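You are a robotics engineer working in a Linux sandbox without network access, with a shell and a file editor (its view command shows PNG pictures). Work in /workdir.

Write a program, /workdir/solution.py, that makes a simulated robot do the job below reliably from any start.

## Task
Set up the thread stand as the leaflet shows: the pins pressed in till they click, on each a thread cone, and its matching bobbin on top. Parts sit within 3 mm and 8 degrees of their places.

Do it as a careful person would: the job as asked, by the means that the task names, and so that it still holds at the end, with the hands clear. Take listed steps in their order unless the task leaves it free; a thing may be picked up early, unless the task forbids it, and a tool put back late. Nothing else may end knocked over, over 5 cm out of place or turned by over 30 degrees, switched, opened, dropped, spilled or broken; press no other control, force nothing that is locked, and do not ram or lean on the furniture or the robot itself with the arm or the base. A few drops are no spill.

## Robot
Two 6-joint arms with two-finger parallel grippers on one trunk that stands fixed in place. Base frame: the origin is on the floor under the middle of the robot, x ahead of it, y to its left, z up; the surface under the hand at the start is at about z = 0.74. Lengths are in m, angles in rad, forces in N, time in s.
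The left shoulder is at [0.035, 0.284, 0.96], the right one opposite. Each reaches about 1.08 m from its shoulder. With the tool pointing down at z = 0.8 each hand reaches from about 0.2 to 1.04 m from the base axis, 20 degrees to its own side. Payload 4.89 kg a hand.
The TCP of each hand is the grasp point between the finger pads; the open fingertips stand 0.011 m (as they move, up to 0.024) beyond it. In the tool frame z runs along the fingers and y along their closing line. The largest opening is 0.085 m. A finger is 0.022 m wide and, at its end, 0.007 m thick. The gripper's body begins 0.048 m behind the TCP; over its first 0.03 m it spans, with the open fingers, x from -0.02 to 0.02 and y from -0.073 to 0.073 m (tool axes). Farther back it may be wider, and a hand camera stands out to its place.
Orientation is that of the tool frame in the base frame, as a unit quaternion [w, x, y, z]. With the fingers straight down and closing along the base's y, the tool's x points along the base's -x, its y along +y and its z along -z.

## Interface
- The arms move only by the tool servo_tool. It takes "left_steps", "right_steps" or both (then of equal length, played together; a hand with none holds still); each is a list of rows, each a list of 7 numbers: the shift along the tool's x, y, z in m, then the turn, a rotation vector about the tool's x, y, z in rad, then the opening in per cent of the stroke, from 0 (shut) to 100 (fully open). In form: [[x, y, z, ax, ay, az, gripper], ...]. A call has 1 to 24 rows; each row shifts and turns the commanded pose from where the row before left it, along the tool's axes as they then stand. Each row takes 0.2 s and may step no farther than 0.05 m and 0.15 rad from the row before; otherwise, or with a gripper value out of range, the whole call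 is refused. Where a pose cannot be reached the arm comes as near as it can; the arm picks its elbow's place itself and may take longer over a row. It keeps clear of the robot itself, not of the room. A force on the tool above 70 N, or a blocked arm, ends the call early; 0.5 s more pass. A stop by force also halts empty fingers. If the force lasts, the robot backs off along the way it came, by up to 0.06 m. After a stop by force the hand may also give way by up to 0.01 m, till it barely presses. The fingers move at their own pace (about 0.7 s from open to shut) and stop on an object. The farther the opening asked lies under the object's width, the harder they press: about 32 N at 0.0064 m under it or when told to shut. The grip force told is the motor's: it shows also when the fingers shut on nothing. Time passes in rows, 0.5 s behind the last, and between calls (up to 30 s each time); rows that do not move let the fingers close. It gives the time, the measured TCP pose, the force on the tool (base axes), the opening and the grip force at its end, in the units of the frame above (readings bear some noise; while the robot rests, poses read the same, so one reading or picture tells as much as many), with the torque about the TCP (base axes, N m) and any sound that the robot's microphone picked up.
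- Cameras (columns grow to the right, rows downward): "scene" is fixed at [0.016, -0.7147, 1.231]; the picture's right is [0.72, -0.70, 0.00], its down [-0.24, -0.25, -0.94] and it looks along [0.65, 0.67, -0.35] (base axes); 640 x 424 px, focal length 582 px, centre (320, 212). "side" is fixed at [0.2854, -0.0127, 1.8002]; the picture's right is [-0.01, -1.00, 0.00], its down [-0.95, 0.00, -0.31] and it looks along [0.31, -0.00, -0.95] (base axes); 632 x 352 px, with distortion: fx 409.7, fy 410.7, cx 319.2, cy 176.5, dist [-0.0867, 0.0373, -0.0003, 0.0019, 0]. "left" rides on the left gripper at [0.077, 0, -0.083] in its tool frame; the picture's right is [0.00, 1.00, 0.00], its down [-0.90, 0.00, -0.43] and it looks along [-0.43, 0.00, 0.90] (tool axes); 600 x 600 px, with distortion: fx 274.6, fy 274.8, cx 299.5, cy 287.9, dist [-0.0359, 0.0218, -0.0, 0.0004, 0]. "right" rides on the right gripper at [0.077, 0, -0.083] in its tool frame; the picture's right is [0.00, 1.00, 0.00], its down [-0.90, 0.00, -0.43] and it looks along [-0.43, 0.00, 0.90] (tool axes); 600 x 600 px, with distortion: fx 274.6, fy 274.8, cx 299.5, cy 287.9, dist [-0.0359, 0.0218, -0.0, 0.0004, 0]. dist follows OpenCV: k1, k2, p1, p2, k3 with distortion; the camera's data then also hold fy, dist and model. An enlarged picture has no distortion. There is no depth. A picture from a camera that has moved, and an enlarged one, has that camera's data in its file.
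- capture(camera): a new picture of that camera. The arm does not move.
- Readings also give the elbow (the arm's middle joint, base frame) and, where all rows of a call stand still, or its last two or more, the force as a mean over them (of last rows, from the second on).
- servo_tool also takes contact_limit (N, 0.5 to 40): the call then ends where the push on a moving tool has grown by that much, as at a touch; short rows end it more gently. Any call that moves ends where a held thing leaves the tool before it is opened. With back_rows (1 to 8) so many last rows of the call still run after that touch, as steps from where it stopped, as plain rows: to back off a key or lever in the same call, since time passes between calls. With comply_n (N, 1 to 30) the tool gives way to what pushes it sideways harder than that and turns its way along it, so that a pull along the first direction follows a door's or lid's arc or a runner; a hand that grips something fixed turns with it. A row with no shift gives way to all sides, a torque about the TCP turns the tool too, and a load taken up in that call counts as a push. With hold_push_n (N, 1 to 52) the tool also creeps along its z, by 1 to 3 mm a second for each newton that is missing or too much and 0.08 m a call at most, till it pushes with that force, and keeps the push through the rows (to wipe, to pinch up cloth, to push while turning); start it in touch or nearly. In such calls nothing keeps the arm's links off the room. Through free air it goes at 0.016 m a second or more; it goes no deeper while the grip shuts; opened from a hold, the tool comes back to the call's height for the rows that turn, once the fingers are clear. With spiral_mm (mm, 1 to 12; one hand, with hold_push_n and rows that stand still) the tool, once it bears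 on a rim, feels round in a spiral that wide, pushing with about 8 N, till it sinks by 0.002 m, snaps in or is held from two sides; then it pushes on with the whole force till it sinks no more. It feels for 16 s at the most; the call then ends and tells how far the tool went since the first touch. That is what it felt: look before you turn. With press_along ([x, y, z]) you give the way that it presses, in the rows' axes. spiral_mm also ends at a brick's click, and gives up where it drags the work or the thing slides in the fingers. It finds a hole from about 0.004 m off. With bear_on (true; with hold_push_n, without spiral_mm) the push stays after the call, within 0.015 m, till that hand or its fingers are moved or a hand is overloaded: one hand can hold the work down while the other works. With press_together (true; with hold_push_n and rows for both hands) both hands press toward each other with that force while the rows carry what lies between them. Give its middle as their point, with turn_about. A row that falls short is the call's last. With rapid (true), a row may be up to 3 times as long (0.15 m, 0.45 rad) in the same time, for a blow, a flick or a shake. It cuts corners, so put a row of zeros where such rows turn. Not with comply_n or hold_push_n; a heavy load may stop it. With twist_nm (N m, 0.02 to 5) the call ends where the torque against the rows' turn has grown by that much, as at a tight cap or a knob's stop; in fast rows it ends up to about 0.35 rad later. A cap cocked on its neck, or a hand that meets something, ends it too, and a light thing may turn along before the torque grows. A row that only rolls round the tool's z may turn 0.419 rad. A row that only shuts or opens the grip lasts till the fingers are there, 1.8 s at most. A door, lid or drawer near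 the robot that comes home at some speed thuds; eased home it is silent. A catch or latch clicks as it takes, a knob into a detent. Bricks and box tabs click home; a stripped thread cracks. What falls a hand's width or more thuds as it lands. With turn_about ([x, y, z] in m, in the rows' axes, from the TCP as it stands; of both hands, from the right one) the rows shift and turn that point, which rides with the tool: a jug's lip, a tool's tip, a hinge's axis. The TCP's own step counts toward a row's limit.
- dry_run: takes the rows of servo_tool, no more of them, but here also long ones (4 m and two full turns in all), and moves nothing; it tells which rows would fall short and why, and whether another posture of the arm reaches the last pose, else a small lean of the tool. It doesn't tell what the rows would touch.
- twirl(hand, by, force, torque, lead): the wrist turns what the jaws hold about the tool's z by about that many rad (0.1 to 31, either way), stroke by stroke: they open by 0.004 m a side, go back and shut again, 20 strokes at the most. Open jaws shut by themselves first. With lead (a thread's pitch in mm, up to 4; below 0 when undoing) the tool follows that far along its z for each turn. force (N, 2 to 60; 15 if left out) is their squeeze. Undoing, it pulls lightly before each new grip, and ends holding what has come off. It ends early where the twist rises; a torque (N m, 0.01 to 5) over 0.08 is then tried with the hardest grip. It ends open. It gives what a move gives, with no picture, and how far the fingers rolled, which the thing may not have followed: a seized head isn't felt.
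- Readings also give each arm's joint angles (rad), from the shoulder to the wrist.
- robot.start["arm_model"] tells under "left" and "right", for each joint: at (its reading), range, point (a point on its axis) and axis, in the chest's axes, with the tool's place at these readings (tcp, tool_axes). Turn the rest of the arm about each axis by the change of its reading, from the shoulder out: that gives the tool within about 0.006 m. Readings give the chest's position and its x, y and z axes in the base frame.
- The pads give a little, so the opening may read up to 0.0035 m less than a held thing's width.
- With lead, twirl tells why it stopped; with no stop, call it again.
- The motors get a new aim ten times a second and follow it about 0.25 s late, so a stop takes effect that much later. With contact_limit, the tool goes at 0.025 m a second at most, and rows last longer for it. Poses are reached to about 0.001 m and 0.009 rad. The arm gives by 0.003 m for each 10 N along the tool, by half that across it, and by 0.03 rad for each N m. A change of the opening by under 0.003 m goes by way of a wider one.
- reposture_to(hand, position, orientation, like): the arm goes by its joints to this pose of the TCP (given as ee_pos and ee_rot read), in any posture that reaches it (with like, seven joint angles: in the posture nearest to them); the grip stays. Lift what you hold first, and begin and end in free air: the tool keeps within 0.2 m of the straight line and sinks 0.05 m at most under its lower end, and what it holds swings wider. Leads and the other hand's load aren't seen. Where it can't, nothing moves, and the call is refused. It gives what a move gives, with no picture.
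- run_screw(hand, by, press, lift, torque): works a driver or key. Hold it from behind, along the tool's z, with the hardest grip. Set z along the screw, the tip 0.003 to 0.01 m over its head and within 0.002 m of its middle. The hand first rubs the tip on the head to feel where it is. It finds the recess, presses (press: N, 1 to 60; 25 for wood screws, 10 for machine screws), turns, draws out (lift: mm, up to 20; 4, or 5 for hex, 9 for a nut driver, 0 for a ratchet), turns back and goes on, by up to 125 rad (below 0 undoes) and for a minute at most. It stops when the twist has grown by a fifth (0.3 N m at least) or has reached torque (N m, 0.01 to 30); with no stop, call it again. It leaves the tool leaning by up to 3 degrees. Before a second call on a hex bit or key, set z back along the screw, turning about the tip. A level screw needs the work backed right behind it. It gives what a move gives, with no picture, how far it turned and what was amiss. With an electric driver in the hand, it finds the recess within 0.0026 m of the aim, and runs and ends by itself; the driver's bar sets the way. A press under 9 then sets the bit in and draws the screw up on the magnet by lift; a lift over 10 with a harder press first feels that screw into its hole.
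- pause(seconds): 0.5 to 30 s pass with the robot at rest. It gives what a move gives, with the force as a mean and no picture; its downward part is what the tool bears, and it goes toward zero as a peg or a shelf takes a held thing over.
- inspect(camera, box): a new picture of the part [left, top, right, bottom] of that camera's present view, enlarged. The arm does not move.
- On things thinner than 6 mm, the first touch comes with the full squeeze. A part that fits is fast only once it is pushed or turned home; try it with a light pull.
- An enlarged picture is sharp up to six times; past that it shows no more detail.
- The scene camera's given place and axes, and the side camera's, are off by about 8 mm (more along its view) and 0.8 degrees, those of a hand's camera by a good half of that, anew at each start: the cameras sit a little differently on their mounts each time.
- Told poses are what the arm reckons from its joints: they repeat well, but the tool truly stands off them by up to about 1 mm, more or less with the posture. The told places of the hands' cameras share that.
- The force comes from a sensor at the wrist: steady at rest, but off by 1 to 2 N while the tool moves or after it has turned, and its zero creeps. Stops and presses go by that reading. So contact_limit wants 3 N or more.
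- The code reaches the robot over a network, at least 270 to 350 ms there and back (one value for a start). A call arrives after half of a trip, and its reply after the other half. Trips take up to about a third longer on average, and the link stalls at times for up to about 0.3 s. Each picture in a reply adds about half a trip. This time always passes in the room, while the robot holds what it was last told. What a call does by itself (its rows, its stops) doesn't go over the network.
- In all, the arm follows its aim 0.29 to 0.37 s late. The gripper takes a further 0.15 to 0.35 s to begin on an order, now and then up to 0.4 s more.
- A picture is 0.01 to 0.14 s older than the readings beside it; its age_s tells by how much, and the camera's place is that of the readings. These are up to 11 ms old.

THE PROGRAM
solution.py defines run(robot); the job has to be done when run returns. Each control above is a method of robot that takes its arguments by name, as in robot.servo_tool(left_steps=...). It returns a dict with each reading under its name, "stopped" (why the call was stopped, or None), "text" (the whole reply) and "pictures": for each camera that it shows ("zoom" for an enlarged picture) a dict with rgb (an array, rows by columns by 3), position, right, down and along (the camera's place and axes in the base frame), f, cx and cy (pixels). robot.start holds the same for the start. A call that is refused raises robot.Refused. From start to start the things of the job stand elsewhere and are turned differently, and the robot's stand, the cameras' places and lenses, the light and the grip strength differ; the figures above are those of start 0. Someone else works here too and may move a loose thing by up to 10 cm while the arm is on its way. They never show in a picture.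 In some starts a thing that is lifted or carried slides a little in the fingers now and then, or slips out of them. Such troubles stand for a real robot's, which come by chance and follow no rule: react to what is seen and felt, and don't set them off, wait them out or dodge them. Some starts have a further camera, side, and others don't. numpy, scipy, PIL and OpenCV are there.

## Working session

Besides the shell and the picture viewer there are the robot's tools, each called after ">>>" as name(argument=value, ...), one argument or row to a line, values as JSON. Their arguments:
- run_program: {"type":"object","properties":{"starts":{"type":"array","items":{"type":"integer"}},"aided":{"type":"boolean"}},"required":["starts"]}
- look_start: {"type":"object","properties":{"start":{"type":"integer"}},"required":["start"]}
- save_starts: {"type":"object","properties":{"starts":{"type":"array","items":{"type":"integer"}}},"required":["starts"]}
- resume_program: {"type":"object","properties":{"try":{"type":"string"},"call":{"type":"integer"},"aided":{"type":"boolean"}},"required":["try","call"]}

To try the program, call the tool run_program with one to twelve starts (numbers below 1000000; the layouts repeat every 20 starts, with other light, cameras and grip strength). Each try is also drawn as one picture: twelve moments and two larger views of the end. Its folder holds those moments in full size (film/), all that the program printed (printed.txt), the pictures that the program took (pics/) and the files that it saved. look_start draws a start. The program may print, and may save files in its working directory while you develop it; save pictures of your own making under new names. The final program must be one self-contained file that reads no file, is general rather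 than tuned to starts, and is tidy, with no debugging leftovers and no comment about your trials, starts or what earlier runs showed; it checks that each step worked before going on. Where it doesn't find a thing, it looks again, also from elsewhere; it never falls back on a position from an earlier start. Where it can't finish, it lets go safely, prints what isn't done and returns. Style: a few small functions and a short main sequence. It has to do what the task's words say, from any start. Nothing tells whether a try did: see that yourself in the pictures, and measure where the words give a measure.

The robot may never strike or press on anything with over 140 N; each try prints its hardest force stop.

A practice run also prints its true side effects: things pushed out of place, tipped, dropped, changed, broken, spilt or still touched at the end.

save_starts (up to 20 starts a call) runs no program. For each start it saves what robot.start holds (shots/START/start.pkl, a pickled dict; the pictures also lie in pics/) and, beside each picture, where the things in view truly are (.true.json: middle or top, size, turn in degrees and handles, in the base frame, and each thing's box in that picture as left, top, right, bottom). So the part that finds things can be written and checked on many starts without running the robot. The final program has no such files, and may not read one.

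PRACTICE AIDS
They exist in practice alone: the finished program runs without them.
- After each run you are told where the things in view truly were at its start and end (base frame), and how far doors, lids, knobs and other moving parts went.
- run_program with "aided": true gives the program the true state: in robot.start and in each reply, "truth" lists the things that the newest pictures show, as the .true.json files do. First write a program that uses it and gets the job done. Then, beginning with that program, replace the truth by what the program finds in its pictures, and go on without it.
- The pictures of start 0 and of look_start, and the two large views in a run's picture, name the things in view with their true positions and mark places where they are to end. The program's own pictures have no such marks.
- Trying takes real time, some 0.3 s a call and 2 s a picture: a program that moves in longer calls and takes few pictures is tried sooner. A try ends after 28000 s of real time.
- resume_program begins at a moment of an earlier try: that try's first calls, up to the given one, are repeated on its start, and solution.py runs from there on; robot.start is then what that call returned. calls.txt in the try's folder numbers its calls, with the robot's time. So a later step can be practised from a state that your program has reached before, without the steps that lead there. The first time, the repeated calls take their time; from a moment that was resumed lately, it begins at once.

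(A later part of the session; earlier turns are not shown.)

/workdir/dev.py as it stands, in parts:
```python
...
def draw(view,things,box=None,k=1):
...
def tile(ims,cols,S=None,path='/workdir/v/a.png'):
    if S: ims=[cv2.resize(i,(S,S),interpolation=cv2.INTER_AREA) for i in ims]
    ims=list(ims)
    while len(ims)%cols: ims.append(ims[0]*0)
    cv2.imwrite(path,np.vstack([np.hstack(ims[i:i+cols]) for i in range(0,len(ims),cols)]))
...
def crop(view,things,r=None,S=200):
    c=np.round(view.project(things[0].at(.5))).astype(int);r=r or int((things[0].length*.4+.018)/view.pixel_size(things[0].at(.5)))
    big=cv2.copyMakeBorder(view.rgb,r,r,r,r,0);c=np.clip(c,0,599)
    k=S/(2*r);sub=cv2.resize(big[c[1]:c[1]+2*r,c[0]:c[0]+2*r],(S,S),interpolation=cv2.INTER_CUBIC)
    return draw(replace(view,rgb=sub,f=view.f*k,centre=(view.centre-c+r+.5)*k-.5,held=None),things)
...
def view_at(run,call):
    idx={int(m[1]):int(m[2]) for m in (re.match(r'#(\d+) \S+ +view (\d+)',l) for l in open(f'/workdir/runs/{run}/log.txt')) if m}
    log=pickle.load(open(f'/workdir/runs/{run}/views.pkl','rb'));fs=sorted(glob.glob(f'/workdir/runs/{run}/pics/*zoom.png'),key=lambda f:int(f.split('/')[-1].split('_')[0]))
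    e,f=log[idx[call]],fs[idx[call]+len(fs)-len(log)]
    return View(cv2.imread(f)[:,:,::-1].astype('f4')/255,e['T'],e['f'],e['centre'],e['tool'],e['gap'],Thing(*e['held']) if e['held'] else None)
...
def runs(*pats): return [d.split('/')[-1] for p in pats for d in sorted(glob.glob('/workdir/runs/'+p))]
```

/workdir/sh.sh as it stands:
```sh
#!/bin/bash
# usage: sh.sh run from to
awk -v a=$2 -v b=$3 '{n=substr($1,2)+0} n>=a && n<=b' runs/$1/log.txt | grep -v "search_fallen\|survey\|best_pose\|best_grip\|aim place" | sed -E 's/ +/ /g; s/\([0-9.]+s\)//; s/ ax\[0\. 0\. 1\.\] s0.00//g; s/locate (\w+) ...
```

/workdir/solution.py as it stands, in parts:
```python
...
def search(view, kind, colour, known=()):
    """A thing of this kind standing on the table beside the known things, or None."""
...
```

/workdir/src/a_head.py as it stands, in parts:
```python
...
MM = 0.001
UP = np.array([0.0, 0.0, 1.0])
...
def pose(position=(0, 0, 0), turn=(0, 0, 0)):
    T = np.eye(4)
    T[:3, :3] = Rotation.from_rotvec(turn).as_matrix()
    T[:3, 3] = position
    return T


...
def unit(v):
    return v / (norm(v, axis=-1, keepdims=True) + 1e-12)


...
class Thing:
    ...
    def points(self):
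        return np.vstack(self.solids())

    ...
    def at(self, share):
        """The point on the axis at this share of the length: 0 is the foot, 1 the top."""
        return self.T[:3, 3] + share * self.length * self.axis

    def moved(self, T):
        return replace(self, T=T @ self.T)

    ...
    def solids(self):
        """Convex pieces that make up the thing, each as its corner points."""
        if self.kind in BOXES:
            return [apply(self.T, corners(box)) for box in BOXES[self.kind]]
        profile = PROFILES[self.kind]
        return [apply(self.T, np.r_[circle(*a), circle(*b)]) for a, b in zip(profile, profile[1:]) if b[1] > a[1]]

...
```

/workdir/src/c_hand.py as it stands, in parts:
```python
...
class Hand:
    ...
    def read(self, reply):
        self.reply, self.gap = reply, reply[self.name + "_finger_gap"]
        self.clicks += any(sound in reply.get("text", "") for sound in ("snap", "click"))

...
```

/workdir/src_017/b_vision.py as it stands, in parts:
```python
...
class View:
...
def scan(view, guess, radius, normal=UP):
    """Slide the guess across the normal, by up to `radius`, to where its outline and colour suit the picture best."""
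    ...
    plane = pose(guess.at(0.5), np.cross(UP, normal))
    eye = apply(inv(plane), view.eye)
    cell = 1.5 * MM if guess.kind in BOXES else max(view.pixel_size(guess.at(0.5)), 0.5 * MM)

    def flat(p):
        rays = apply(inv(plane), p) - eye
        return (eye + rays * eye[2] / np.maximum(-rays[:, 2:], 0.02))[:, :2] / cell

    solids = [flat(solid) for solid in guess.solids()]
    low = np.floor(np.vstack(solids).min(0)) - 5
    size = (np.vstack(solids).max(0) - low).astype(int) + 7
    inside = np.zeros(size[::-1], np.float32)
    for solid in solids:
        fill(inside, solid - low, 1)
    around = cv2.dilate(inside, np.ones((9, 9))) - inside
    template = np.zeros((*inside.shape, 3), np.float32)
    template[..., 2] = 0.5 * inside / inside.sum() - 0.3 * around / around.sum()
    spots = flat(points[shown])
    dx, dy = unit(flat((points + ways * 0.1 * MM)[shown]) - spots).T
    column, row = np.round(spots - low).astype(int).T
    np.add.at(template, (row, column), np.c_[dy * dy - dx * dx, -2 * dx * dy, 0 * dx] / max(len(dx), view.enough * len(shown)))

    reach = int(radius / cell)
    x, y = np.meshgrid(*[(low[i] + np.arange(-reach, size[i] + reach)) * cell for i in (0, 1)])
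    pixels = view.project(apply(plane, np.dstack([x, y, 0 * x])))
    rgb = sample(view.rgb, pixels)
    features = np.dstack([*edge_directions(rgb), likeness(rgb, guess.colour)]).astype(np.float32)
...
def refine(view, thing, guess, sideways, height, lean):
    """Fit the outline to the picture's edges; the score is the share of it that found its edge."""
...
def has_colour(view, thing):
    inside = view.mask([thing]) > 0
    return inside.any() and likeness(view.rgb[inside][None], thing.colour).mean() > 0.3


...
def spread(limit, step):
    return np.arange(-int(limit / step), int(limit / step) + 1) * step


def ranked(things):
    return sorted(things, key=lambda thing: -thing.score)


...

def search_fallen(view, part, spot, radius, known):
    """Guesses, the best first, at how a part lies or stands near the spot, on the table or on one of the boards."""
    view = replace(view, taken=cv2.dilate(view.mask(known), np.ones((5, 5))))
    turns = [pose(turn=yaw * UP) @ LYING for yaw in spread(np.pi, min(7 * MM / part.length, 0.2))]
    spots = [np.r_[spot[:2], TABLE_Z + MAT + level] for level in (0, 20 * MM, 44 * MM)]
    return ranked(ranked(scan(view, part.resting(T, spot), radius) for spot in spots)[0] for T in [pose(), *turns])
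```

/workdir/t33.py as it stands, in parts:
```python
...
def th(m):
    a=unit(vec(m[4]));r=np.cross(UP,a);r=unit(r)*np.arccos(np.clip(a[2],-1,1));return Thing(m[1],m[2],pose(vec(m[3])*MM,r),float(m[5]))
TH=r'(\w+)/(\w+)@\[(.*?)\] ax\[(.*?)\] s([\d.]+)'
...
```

```bash
cd /workdir && cat > t45.py <<'E'
from t33 import *
ims=[]
for a in sys.argv[1:]:
    r,cs=a.split(':');r='027_start'+r if '_' not in r else r
    for c in cs.split(','):
        v=view_at(r,int(c));im=draw(v,[]);im=cv2.resize(im,(300,300),interpolation=cv2.INTER_AREA);cv2.putText(im,f'{r[9:]}:{c}',(4,16),0,.5,(0,255,255));ims.append(im)
tile(ims,5)
E
python t45.py 17:56,59 4:214,217 11:127,131,133 16:146,150,159; ./sh.sh 027_start6 47 260 130 | grep -E "note|pick -> p|DEVDROP|insert|_seat -> " | cut -c1-100 | head -50;  ./sh.sh 027_start9 92 262 130 | grep -E "note|pick -> p|DEVDROP|insert|LEFT|left the" | cut -c1-100 | head -40
```

```text
#47 DEVDROP at row 4 of 17
#53 see_seat -> pin/white@[669.6 91.3 774.1] ax[0. 0.001 1. ] s0.13 
#69 note pin/white@[ 689.6 -164.4 749. ] ax[ 0. -0.001 1. ] s0.64
#71 pick -> pin/white@[ 693.2 -171.6 749.6] ax[0.004 0.009 1. ] s0.60 
#73 pick -> pin/white@[ 693.4 -171.7 749.7] ax[0.009 0.005 1. ] s0.62 
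#81 pick -> pin/white@[ 693. -170.1 749.3] ax[-0.005 0.003 1. ] s0.45 
#85 note pin/white@[ 689.3 -166.6 749. ] ax[0.004 0.001 1. ] s0.66
#87 pick -> pin/white@[ 691.4 -168.6 749.3] ax[ 0.004 -0.008 1. ] s0.52 
#91 note pin/white@[ 688.9 -166.4 749. ] ax[0.001 0.003 1. ] s0.69
#94 pick -> pin/white@[ 693. -171.6 749.5] ax[-0.002 0.014 1. ] s0.64 
#96 pick -> pin/white@[ 693.3 -171.6 749.9] ax[0.006 0.008 1. ] s0.59 
#104 pick -> pin/white@[ 693.7 -169.6 749.6] ax[-0.018 0.011 1. ] s0.50 
#108 note pin/white@[ 695.2 -170. 756.5] ax[-0.044 -0.044 0.998] s0.71
#110 pick -> pin/white@[ 692.4 -168.1 755.9] ax[-0.03 -0.013 0.999] s0.62 
#112 pick -> pin/white@[ 692.1 -168. 756.4] ax[-0.005 -0.02 1. ] s0.61 
#119 pick -> pin/white@[ 689.6 -169.9 756. ] ax[-0.019 -0.022 1. ] s0.49 
#123 note pin/white@[ 695.9 -171.2 759.5] ax[-0.068 -0.032 0.997] s0.66
#126 pick -> pin/white@[ 691.8 -168.7 759.1] ax[-0.046 -0.033 0.998] s0.51 
#131 note pin/white@[ 696.3 -171.6 759.6] ax[-0.041 -0.045 0.998] s0.66
#133 pick -> pin/white@[ 690.1 -170.9 759.1] ax[-0.042 -0.056 0.998] s0.53 
#137 note pin/white@[ 696.4 -172. 760.4] ax[-0.062 -0.027 0.998] s0.71
#139 pick -> pin/white@[ 737. -165.5 749.1] ax[0.002 0.001 1. ] s0.94 
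#141 pick -> pin/white@[ 736.8 -165.6 749.3] ax[0.002 0. 1. ] s0.94 
#151 insert place right T[671.5 95.6 865.8][ 0.784 0.001 -0. ] -> True 
#155 pick -> pin/white@[ 690.8 -171.6 759.8] ax[-0.082 -0.048 0.996] s0.55 
#159 note pin/white@[ 683.3 -163. 776.7] ax[ 0.593 -0.381 -0.71 ] s0.69
#161 pick -> pin/white@[ 688.9 -213.4 748.8] ax[0.001 0. 1. ] s0.93 
#163 pick -> pin/white@[ 688.8 -213.6 749.1] ax[0.002 0.001 1. ] s0.95 
#166 DEVDROP at row 4 of 16
#172 see_seat -> pin/white@[659.8 28.2 777. ] ax[-0.003 -0.002 1. ] s0.28 
#176 note pin/white@[ 689.9 -163.1 749. ] ax[0.003 0.002 1. ] s0.64
#178 pick -> pin/white@[ 691.4 -169.2 749.1] ax[-0.002 0.025 1. ] s0.49 
#182 note pin/white@[ 735.1 -212.6 764.8] ax[-0.019 0.008 1. ] s0.79
#182 note pin/white@[ 688.8 -164. 749. ] ax[-0.002 -0.005 1. ] s0.68
#182 note pin/white@[ 737. -212.9 749. ] ax[-0. -0.004 1. ] s0.82
#184 pick -> pin/white@[ 691.3 -168.9 749.1] ax[-0.011 0.006 1. ] s0.49 
#188 note pin/white@[ 683.6 -161.9 756.1] ax[ 0.567 -0.434 0.7 ] s0.76
#190 pick -> pin/white@[ 684.1 -162.2 754.6] ax[ 0.507 -0.449 0.735] s0.53 
#194 note pin/white@[ 688.4 -209.4 740.5] ax[-0.127 0.01 0.992] s0.73
#196 pick -> pin/white@[ 690.5 -211.2 741. ] ax[-0.131 0.014 0.991] s0.43 
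#200 note pin/white@[ 684.2 -161.1 754.8] ax[ 0.515 -0.493 0.701] s0.71
#202 pick -> pin/white@[ 685.4 -161.3 753.1] ax[ 0.443 -0.499 0.745] s0.76 
#204 pick -> pin/white@[ 687.3 -163.7 748.7] ax[ 0.384 -0.387 0.838] s0.80 
#212 insert place right T[666.9 18.9 835.4][ 0.522 -0.5 -0. ] -> False 
#217 insert place right T[669.1 20.6 835.4][ 0.524 -0.442 -0.004] -> False 
#222 insert place right T[669.6 21.1 834.5][ 0.535 -0.443 -0.005] -> False 
#227 insert place right T[668.7 19.9 833.2][ 0.526 -0.442 -0.006] -> False 
#234 insert place right T[671.7 21.4 834.5][ 0.526 -0.422 -0.005] -> True 
#238 pick -> pin/white@[ 736.8 -212.9 749. ] ax[0.002 0.001 1. ] s0.93 
#240 pick -> pin/white@[ 736.9 -213.2 749. ] ax[0.002 0.001 1. ] s0.94 
#92 DEVDROP at row 2 of 16
#102 note pin/white@[ 686. -270.5 741.3] ax[-0.118 0.018 0.993] s0.79
#104 pick -> pin/white@[ 687.7 -271. 741.5] ax[-0.115 0.025 0.993] s0.42 
#116 note pin/white@[ 686.7 -268.6 746.6] ax[-0.124 0.029 0.992] s0.71
#118 pick -> pin/white@[ 686. -268.4 746.7] ax[-0.114 0.029 0.993] s0.43 
#122 note pin/white@[ 685.6 -270.7 742.6] ax[-0.116 0.014 0.993] s0.72
#124 pick -> pin/white@[ 688.5 -272.2 742.5] ax[-0.129 0.03 0.991] s0.41 
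#128 note pin/white@[ 686. -270.6 743.2] ax[-0.129 0.022 0.991] s0.77
#130 pick -> pin/white@[ 687.4 -268.7 743.3] ax[-0.129 0.015 0.992] s0.46 
#134 note pin/white@[ 686. -270.3 742.2] ax[-0.133 0.013 0.991] s0.73
#136 pick -> pin/white@[ 688.8 -273. 742.4] ax[-0.149 0.018 0.989] s0.43 
#165 note pin/white@[662.7 347.2 740.3] ax[-0.205 -0.019 0.978] s0.69
#168 pick -> pin/white@[ 734.7 -265.8 748.9] ax[0.003 0.002 1. ] s0.91 
#170 pick -> pin/white@[ 734.7 -265.8 749.1] ax[0.002 0.002 1. ] s0.95 
#180 insert place right T[670. -30.6 865.9][ 1.044 0.001 -0.001] -> True 
#184 pick -> pin/white@[ 686.5 -313.7 748.8] ax[0.003 0. 1. ] s0.93 
#186 pick -> pin/white@[ 686.5 -313.7 748.8] ax[0.003 0. 1. ] s0.96 
#189 DEVDROP at row 6 of 16
#199 note pin/white@[ 675.5 -216. 762.2] ax[-0.256 0.929 0.268] s0.86
#201 pick -> pin/white@[ 675.6 -216. 762.5] ax[-0.27 0.923 0.275] s0.88 
#203 pick -> pin/white@[ 675.6 -215.8 765.1] ax[-0.269 0.922 0.277] s0.88 
#213 insert place right T[ 663.8 -106.5 826.6][ 0.256 -0.531 0.006] -> False 
#220 insert place right T[ 664.5 -106. 826.7][ 0.247 -0.531 0.007] -> True 
#225 pick -> pin/white@[651.5 341.4 740.3] ax[-0.217 -0.006 0.976] s0.34 
#246 note pin/white@[ 685.4 -271.5 745.9] ax[-0.134 0.033 0.99 ] s0.81
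#248 pick -> pin/white@[ 687. -271.4 746. ] ax[-0.138 0.04 0.99 ] s0.42 
#252 note pin/white@[ 685.5 -270.1 742.7] ax[-0.124 0. 0.992] s0.79
#254 pick -> pin/white@[ 688. -270.4 742.9] ax[-0.125 0.009 0.992] s0.45 
#258 note pin/white@[ 686. -270.8 742.2] ax[-0.128 0.023 0.992] s0.74
#260 pick -> pin/white@[ 688.2 -270.9 742.5] ax[-0.124 0.027 0.992] s0.44 
```

View /workdir/v/a.png

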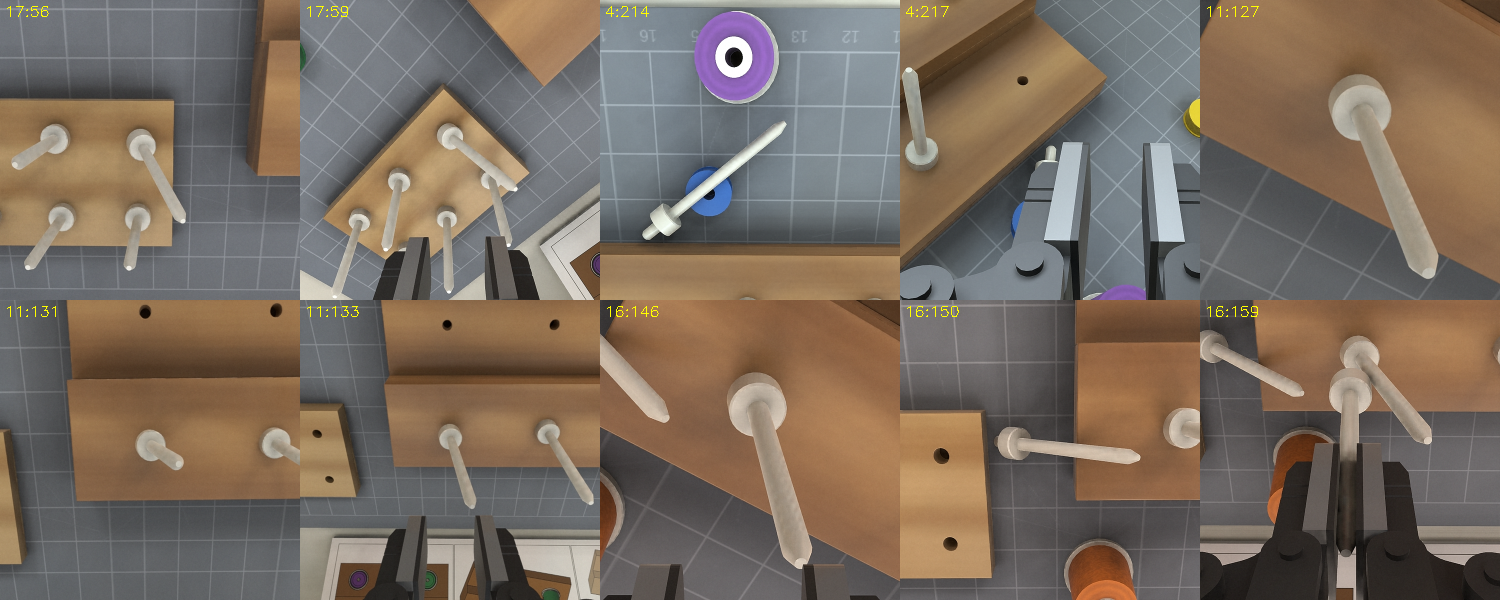

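```bash
cd /workdir && cp -r src src_027 && cat src/[a-y]_*.py > solution.py && nproc && cat > t46.py <<'E'
from t33 import *
import collections
S=collections.defaultdict(list)
for r in runs('012*','017*','024*','027*','013*'):
    for l in open(f'runs/{r}/log.txt'):
        m=re.search(r'locate (aim|pick) ',l)
        if m:
            a,b=[th(x) for x in re.finditer(TH,l)];S[m[1],a.kind,a.lying].append((b.score,r,l.split()[0]))
for k,v in S.items():
    s=np.array([x[0] for x in v]);print(k,len(s),np.histogram(s,[0,.4,.5,.55,.6,.65,.7,.75,.8,.85,1.01])[0])
print([x for x in S['aim','hole',False] if .5<x[0]<.85])
print([x for x in S['aim','pin',False] if .45<x[0]<.7])
E
python t46.py; python t45.py 17:283 6:69,71,73,757,774 9:102,104 4:416; ./sh.sh 027_start17 280 287 140 | grep "note\|choose"; ./sh.sh 027_start6 750 775 140 | grep "note"; ./sh.sh 027_start4 404 460 140 | grep -E "pick -> c|see_load|set_down|insert" | cut -c1-90 | head -12;  ./sh.sh 027_start9 685 740 140 | grep -E "note|hold_push|cl4"
```

```text
2
('pick', 'pin', np.False_) 557 [  2  47   8   3   5   1   0   1   1 489]
('aim', 'hole', np.False_) 231 [  0   0   1   0   2   1   0   0   0 227]
('pick', 'cone', np.False_) 462 [  5   0   0   0   0   0   2   1   0 454]
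('aim', 'pin', np.False_) 296 [ 98   0   0   1   3   9   9  10  24 142]
('pick', 'bobbin', np.False_) 408 [  5   0   0   0   1   1   3  12  40 346]
('aim', 'cone', np.False_) 162 [  0   0   0   0   0   0   1   1   1 159]
('pick', 'pin', np.True_) 183 [ 13   2   2   3   4   3   3   7   9 137]
('pick', 'bobbin', np.True_) 11 [ 0  0  0  0  0  0  0  1  0 10]
('pick', 'cone', np.True_) 70 [ 0  0  0  0  0  0  2 12 23 33]
[(0.65, '027_start16', '#159'), (0.64, '027_start16', '#191'), (0.53, '027_start16', '#196'), (0.62, '027_start16', '#201')]
[(0.67, '012_start22', '#145'), (0.66, '012_start9', '#190'), (0.69, '027_start16', '#659'), (0.68, '027_start16', '#664'), (0.68, '027_start16', '#704'), (0.66, '027_start16', '#709'), (0.57, '027_start16', '#714'), (0.65, '027_start16', '#719'), (0.69, '027_start17', '#477'), (0.64, '027_start17', '#523'), (0.65, '027_start6', '#817'), (0.63, '027_start9', '#517'), (0.64, '027_start9', '#664')]
#283 note pin/white@[665.4 -20.6 764. ] ax[-0.615 0.775 -0.145] s0.84
#283 choose -> (pin/white@[728.7 52.7 762.1] ax[-0.982 0.106 -0.158] s0.69 None) 
#283 choose -> (pin/white@[665.4 -20.6 764. ] ax[-0.615 0.775 -0.145] s0.84 None) 
#287 choose -> (pin/white@[728.7 52.7 762.1] ax[-0.982 0.106 -0.158] s0.69 None) 
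#287 choose -> (cone/red@[854.3 375.3 742.9] ax[0. 0. 1.] s0.98 cone/red@[720.1 144.9 796. ]) 
#757 note cone/green@[623.3 101.1 801.3] ax[-0.204 -0.863 -0.463] s0.81
#774 note cone/blue@[606.1 23.5 795.9] ax[0.835 0.513 0.2 ] s0.93
#404 set_down set_clear left T[688.2 313.7 767.9][-1.7 -0.041 0. ] -> None 
#407 pick -> cone/orange@[682.2 272.3 762.4] ax[ 0.14 0.987 -0.083] s0.80 
#409 pick -> cone/orange@[682.3 271.7 762. ] ax[ 0.141 0.986 -0.085] s0.95 
#416 see_load -> cone/orange@[764.1 7.1 931. ] ax[-0.001 -0.006 1. ] s0.51 
#416 see_load -> cone/orange@[763.1 -2.8 926.1] ax[0.028 0.105 0.994] s0.61 
#418 see_load -> cone/orange@[766.4 5.9 931.6] ax[0.004 0.003 1. ] s0.52 
#418 see_load -> cone/orange@[765.7 -6.6 928.9] ax[0.04 0.179 0.983] s0.47 
#420 see_load -> cone/orange@[765.5 6.5 931.3] ax[0.004 0.003 1. ] s0.51 
#420 see_load -> cone/orange@[762.7 -5.9 912.1] ax[0.079 0.222 0.972] s0.42 
#422 see_load -> cone/orange@[766.6 6.4 932.2] ax[-0.002 -0.004 1. ] s0.55 
#422 see_load -> cone/orange@[764.2 0.6 928.9] ax[0.039 0.039 0.998] s0.56 
#424 see_load -> cone/orange@[766.5 6.4 932.2] ax[-0.002 -0.004 1. ] s0.53 
#688 note cone/purple@[624.9 -26.7 803.8] ax[ 0.662 0.749 -0.04 ] s0.95
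#690 r 3 cl4 [643.1 -7.8 844.7] F [0.2, 0.4, 1.6] gap 0.0 20.0 stopped in row 3 (right hand): TOUCH
#691 r 13 {'hold_push_n': 4} [621.1 18.2 842.7] F [0.0, -0.7, 2.5] gap 0.0 20.1 
```

View /workdir/v/a.png

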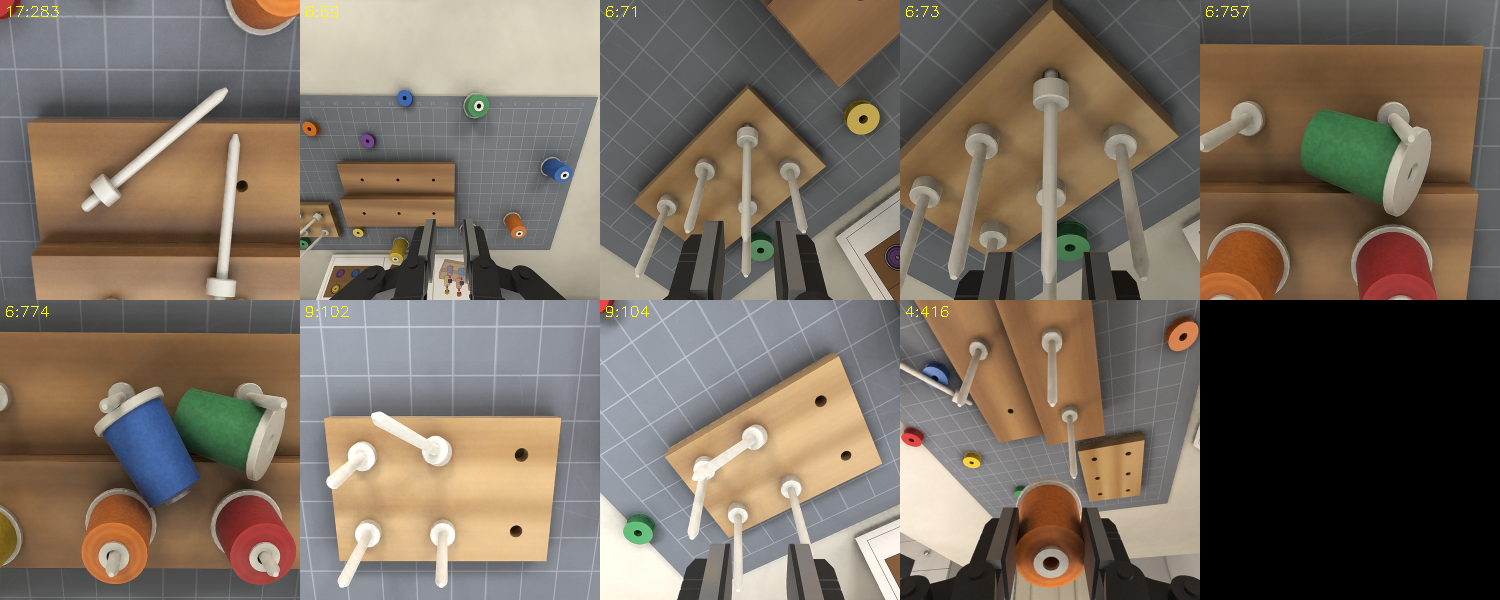

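>>> run_program(
  starts=[27],
)

```text
start 27: the program ran to its end; ended at 853 s after 363 calls; force stops 0; side effects: none; picture: runs/028_start27/film.png
truly, at the start (base frame, m): red thread cone middle [0.483, 0.103, 0.771], turned -39.0 degrees; large red bobbin middle [0.638, -0.464, 0.749], turned 178.0 degrees; orange thread cone middle [0.529, 0.196, 0.771], turned -5.0 degrees; large orange bobbin middle [0.449, -0.151, 0.749], turned 29.0 degrees; yellow thread cone middle [0.439, 0.035, 0.77], turned -76.0 degrees; large yellow bobbin middle [0.776, -0.473, 0.749], turned 124.0 degrees; green thread cone middle [0.709, 0.208, 0.771], turned 133.0 degrees; large green bobbin middle [0.474, -0.273, 0.749], turned 4.0 degrees; blue thread cone middle [0.771, -0.151, 0.771], turned -30.0 degrees; large blue bobbin middle [0.699, -0.468, 0.749], turned -174.0 degrees; purple thread cone middle [0.76, -0.243, 0.771], turned -98.0 degrees; large purple bobbin middle [0.532, -0.469, 0.749], turned -38.0 degrees; spool pin middle [0.688, -0.317, 0.798], turned -90.0 degrees; spool pin middle [0.688, -0.365, 0.798], turned -90.0 degrees; spool pin middle [0.688, -0.413, 0.798], turned -90.0 degrees; spool pin middle [0.736, -0.317, 0.798], turned -90.0 degrees
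truly, at the end (base frame, m): red thread cone middle [0.671, -0.056, 0.824], turned 7.0 degrees; large red bobbin middle [0.671, -0.055, 0.858], turned -167.0 degrees; orange thread cone middle [0.671, -0.131, 0.824], turned -5.0 degrees; large orange bobbin middle [0.671, -0.131, 0.858], turned 29.0 degrees; yellow thread cone middle [0.67, -0.204, 0.824], turned -75.0 degrees; large yellow bobbin middle [0.67, -0.204, 0.858], turned 141.0 degrees; green thread cone middle [0.603, -0.055, 0.802], turned 103.0 degrees; large green bobbin middle [0.603, -0.056, 0.836], turned 18.0 degrees; blue thread cone middle [0.602, -0.129, 0.802], turned -15.0 degrees; large blue bobbin middle [0.603, -0.129, 0.836], turned -159.0 degrees; purple thread cone middle [0.602, -0.203, 0.802], turned -128.0 degrees; large purple bobbin middle [0.603, -0.203, 0.836], turned -38.0 degrees; spool pin middle [0.671, -0.056, 0.824], turned -90.0 degrees; spool pin middle [0.671, -0.204, 0.824], turned -90.0 degrees; spool pin middle [0.603, -0.13, 0.802], turned -90.0 degrees; spool pin middle [0.671, -0.13, 0.824], turned -90.0 degrees
The thread stand is set up.
```

```bash
cd /workdir && cat > ed.py <<'E'
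def sub(f,*pairs):
    s=open('/workdir/src/'+f).read()
    for a,b in zip(pairs[::2],pairs[1::2]):
        assert s.count(a)==1,(f,a,s.count(a));s=s.replace(a,b)
    open('/workdir/src/'+f,'w').write(s)
E
python - <<'E'
from ed import sub
sub('b_vision.py','''    solids = [flat(solid) for solid in guess.solids()]
    low = np.floor(np.vstack(solids).min(0)) - 5
    size = (np.vstack(solids).max(0) - low).astype(int) + 7
''','''    spots, solids = flat(points[shown]), [flat(solid) for solid in guess.solids()]
    low = np.floor(np.vstack([spots, *solids]).min(0)) - 5
    size = (np.vstack([spots, *solids]).max(0) - low).astype(int) + 7
''','''    spots = flat(points[shown])
''','',
'''def search_fallen(''','''def search_hole(view, hole):
    """The best fit of a pin that has fallen into the hole and may lean in it."""
    def merit(pin):  # a pin seen end-on would fit any collar, so length in the picture counts too
        return pin.score + 0.5 * norm(np.cross(pin.axis, unit(view.eye - pin.at(0))))

    leans = [hole.T @ pose(turn=(x, y, 0)) @ pose(-6 * MM * UP) for x, y in product(spread(0.5, 0.04), repeat=2)]
    rough = sorted((scan(view, Thing("pin", "white", T), 4 * MM) for T in leans), key=merit)
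    return ranked(refine(view, guess, guess, 5 * MM, 5 * MM, 0.1) for guess in rough[-5:])[0]


def search_fallen(''')
E
cat > t47.py <<'E'
from t33 import *
ims=[]
for r,h,cs in (('17',(738,-117,761),(54,56,59,67)),('11',(671,-104.5,787),(127,131,133,145)),('16',(670,-104.8,787),(146,148)),('6',(688,-167,761),(69,71,73,81,110)),('9',(687,-266,761),(102,104,118))):
    for c in cs:
        v=view_at('027_start'+r,c);t=time.time();H=Thing('hole','white',pose(np.array(h)*MM));p=search_hole(v,H)
        print(r,c,(p.at(0)*1000-h).round(1),p.axis,'s%.2f'%p.score,'view angle %.2f'%np.arccos(unit(v.eye-H.at(0))[2]),has_colour(v,H.moved(pose(6*MM*UP))),'%.1fs'%(time.time()-t));ims.append(crop(v,[p],S=200))
tile(ims,7)
E
python t47.py
```

```text
17 54 [-2.5 -0.7 -5.7] [0.27 0.27 0.92] s0.96 view angle 0.29 True 2.9s
17 56 [-2.9 -1.1 -5.8] [0.27 0.27 0.92] s0.96 view angle 0.14 True 4.3s
17 59 [-2.8  0.2 -6. ] [0.27 0.27 0.92] s0.95 view angle 0.36 True 4.5s
17 67 [-2.8  0.2 -6. ] [0.27 0.27 0.93] s0.96 view angle 0.36 True 4.8s
11 127 [ 2.3  0.  -5.2] [-0.05  0.12  0.99] s0.87 view angle 0.33 True 4.7s
11 131 [ 1.6 -1.1 -5.4] [-0.04  0.14  0.99] s0.92 view angle 0.12 True 4.1s
11 133 [ 3.2 -0.7 -5.5] [-0.05  0.13  0.99] s0.88 view angle 0.43 True 5.0s
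11 145 [ 2.3 -0.3 -5.6] [-0.03  0.15  0.99] s0.93 view angle 0.40 True 4.3s
16 146 [ 0.8  0.1 -5.3] [-0.04  0.11  0.99] s0.97 view angle 0.35 True 5.1s
16 148 [ 0.6 -0.4 -6.1] [-0.04  0.1   0.99] s0.88 view angle 0.13 True 3.1s
6 69 [-0.6  2.8 -5.5] [ 0.28 -0.31  0.91] s0.80 view angle 0.82 True 4.4s
6 71 [-1.3  2.1 -5.4] [ 0.34 -0.34  0.87] s0.88 view angle 0.33 True 4.5s
6 73 [-1.2  2.3 -5.6] [ 0.34 -0.34  0.88] s0.90 view angle 0.48 True 5.7s
6 81 [-1.3  3.4 -5.2] [ 0.35 -0.35  0.87] s0.89 view angle 0.27 True 4.6s
6 110 [-1.2  3.7 -5.4] [ 0.34 -0.35  0.87] s0.88 view angle 0.28 True 4.6s
9 102 [ 0.8  2.2 -6.1] [-0.29 -0.3   0.91] s0.94 view angle 0.14 True 4.1s
9 104 [ 0.6  2.1 -5.3] [-0.29 -0.29  0.91] s0.94 view angle 0.38 True 4.9s
9 118 [ 0.5  2.3 -5.4] [-0.29 -0.29  0.91] s0.93 view angle 0.38 True 5.1s
```

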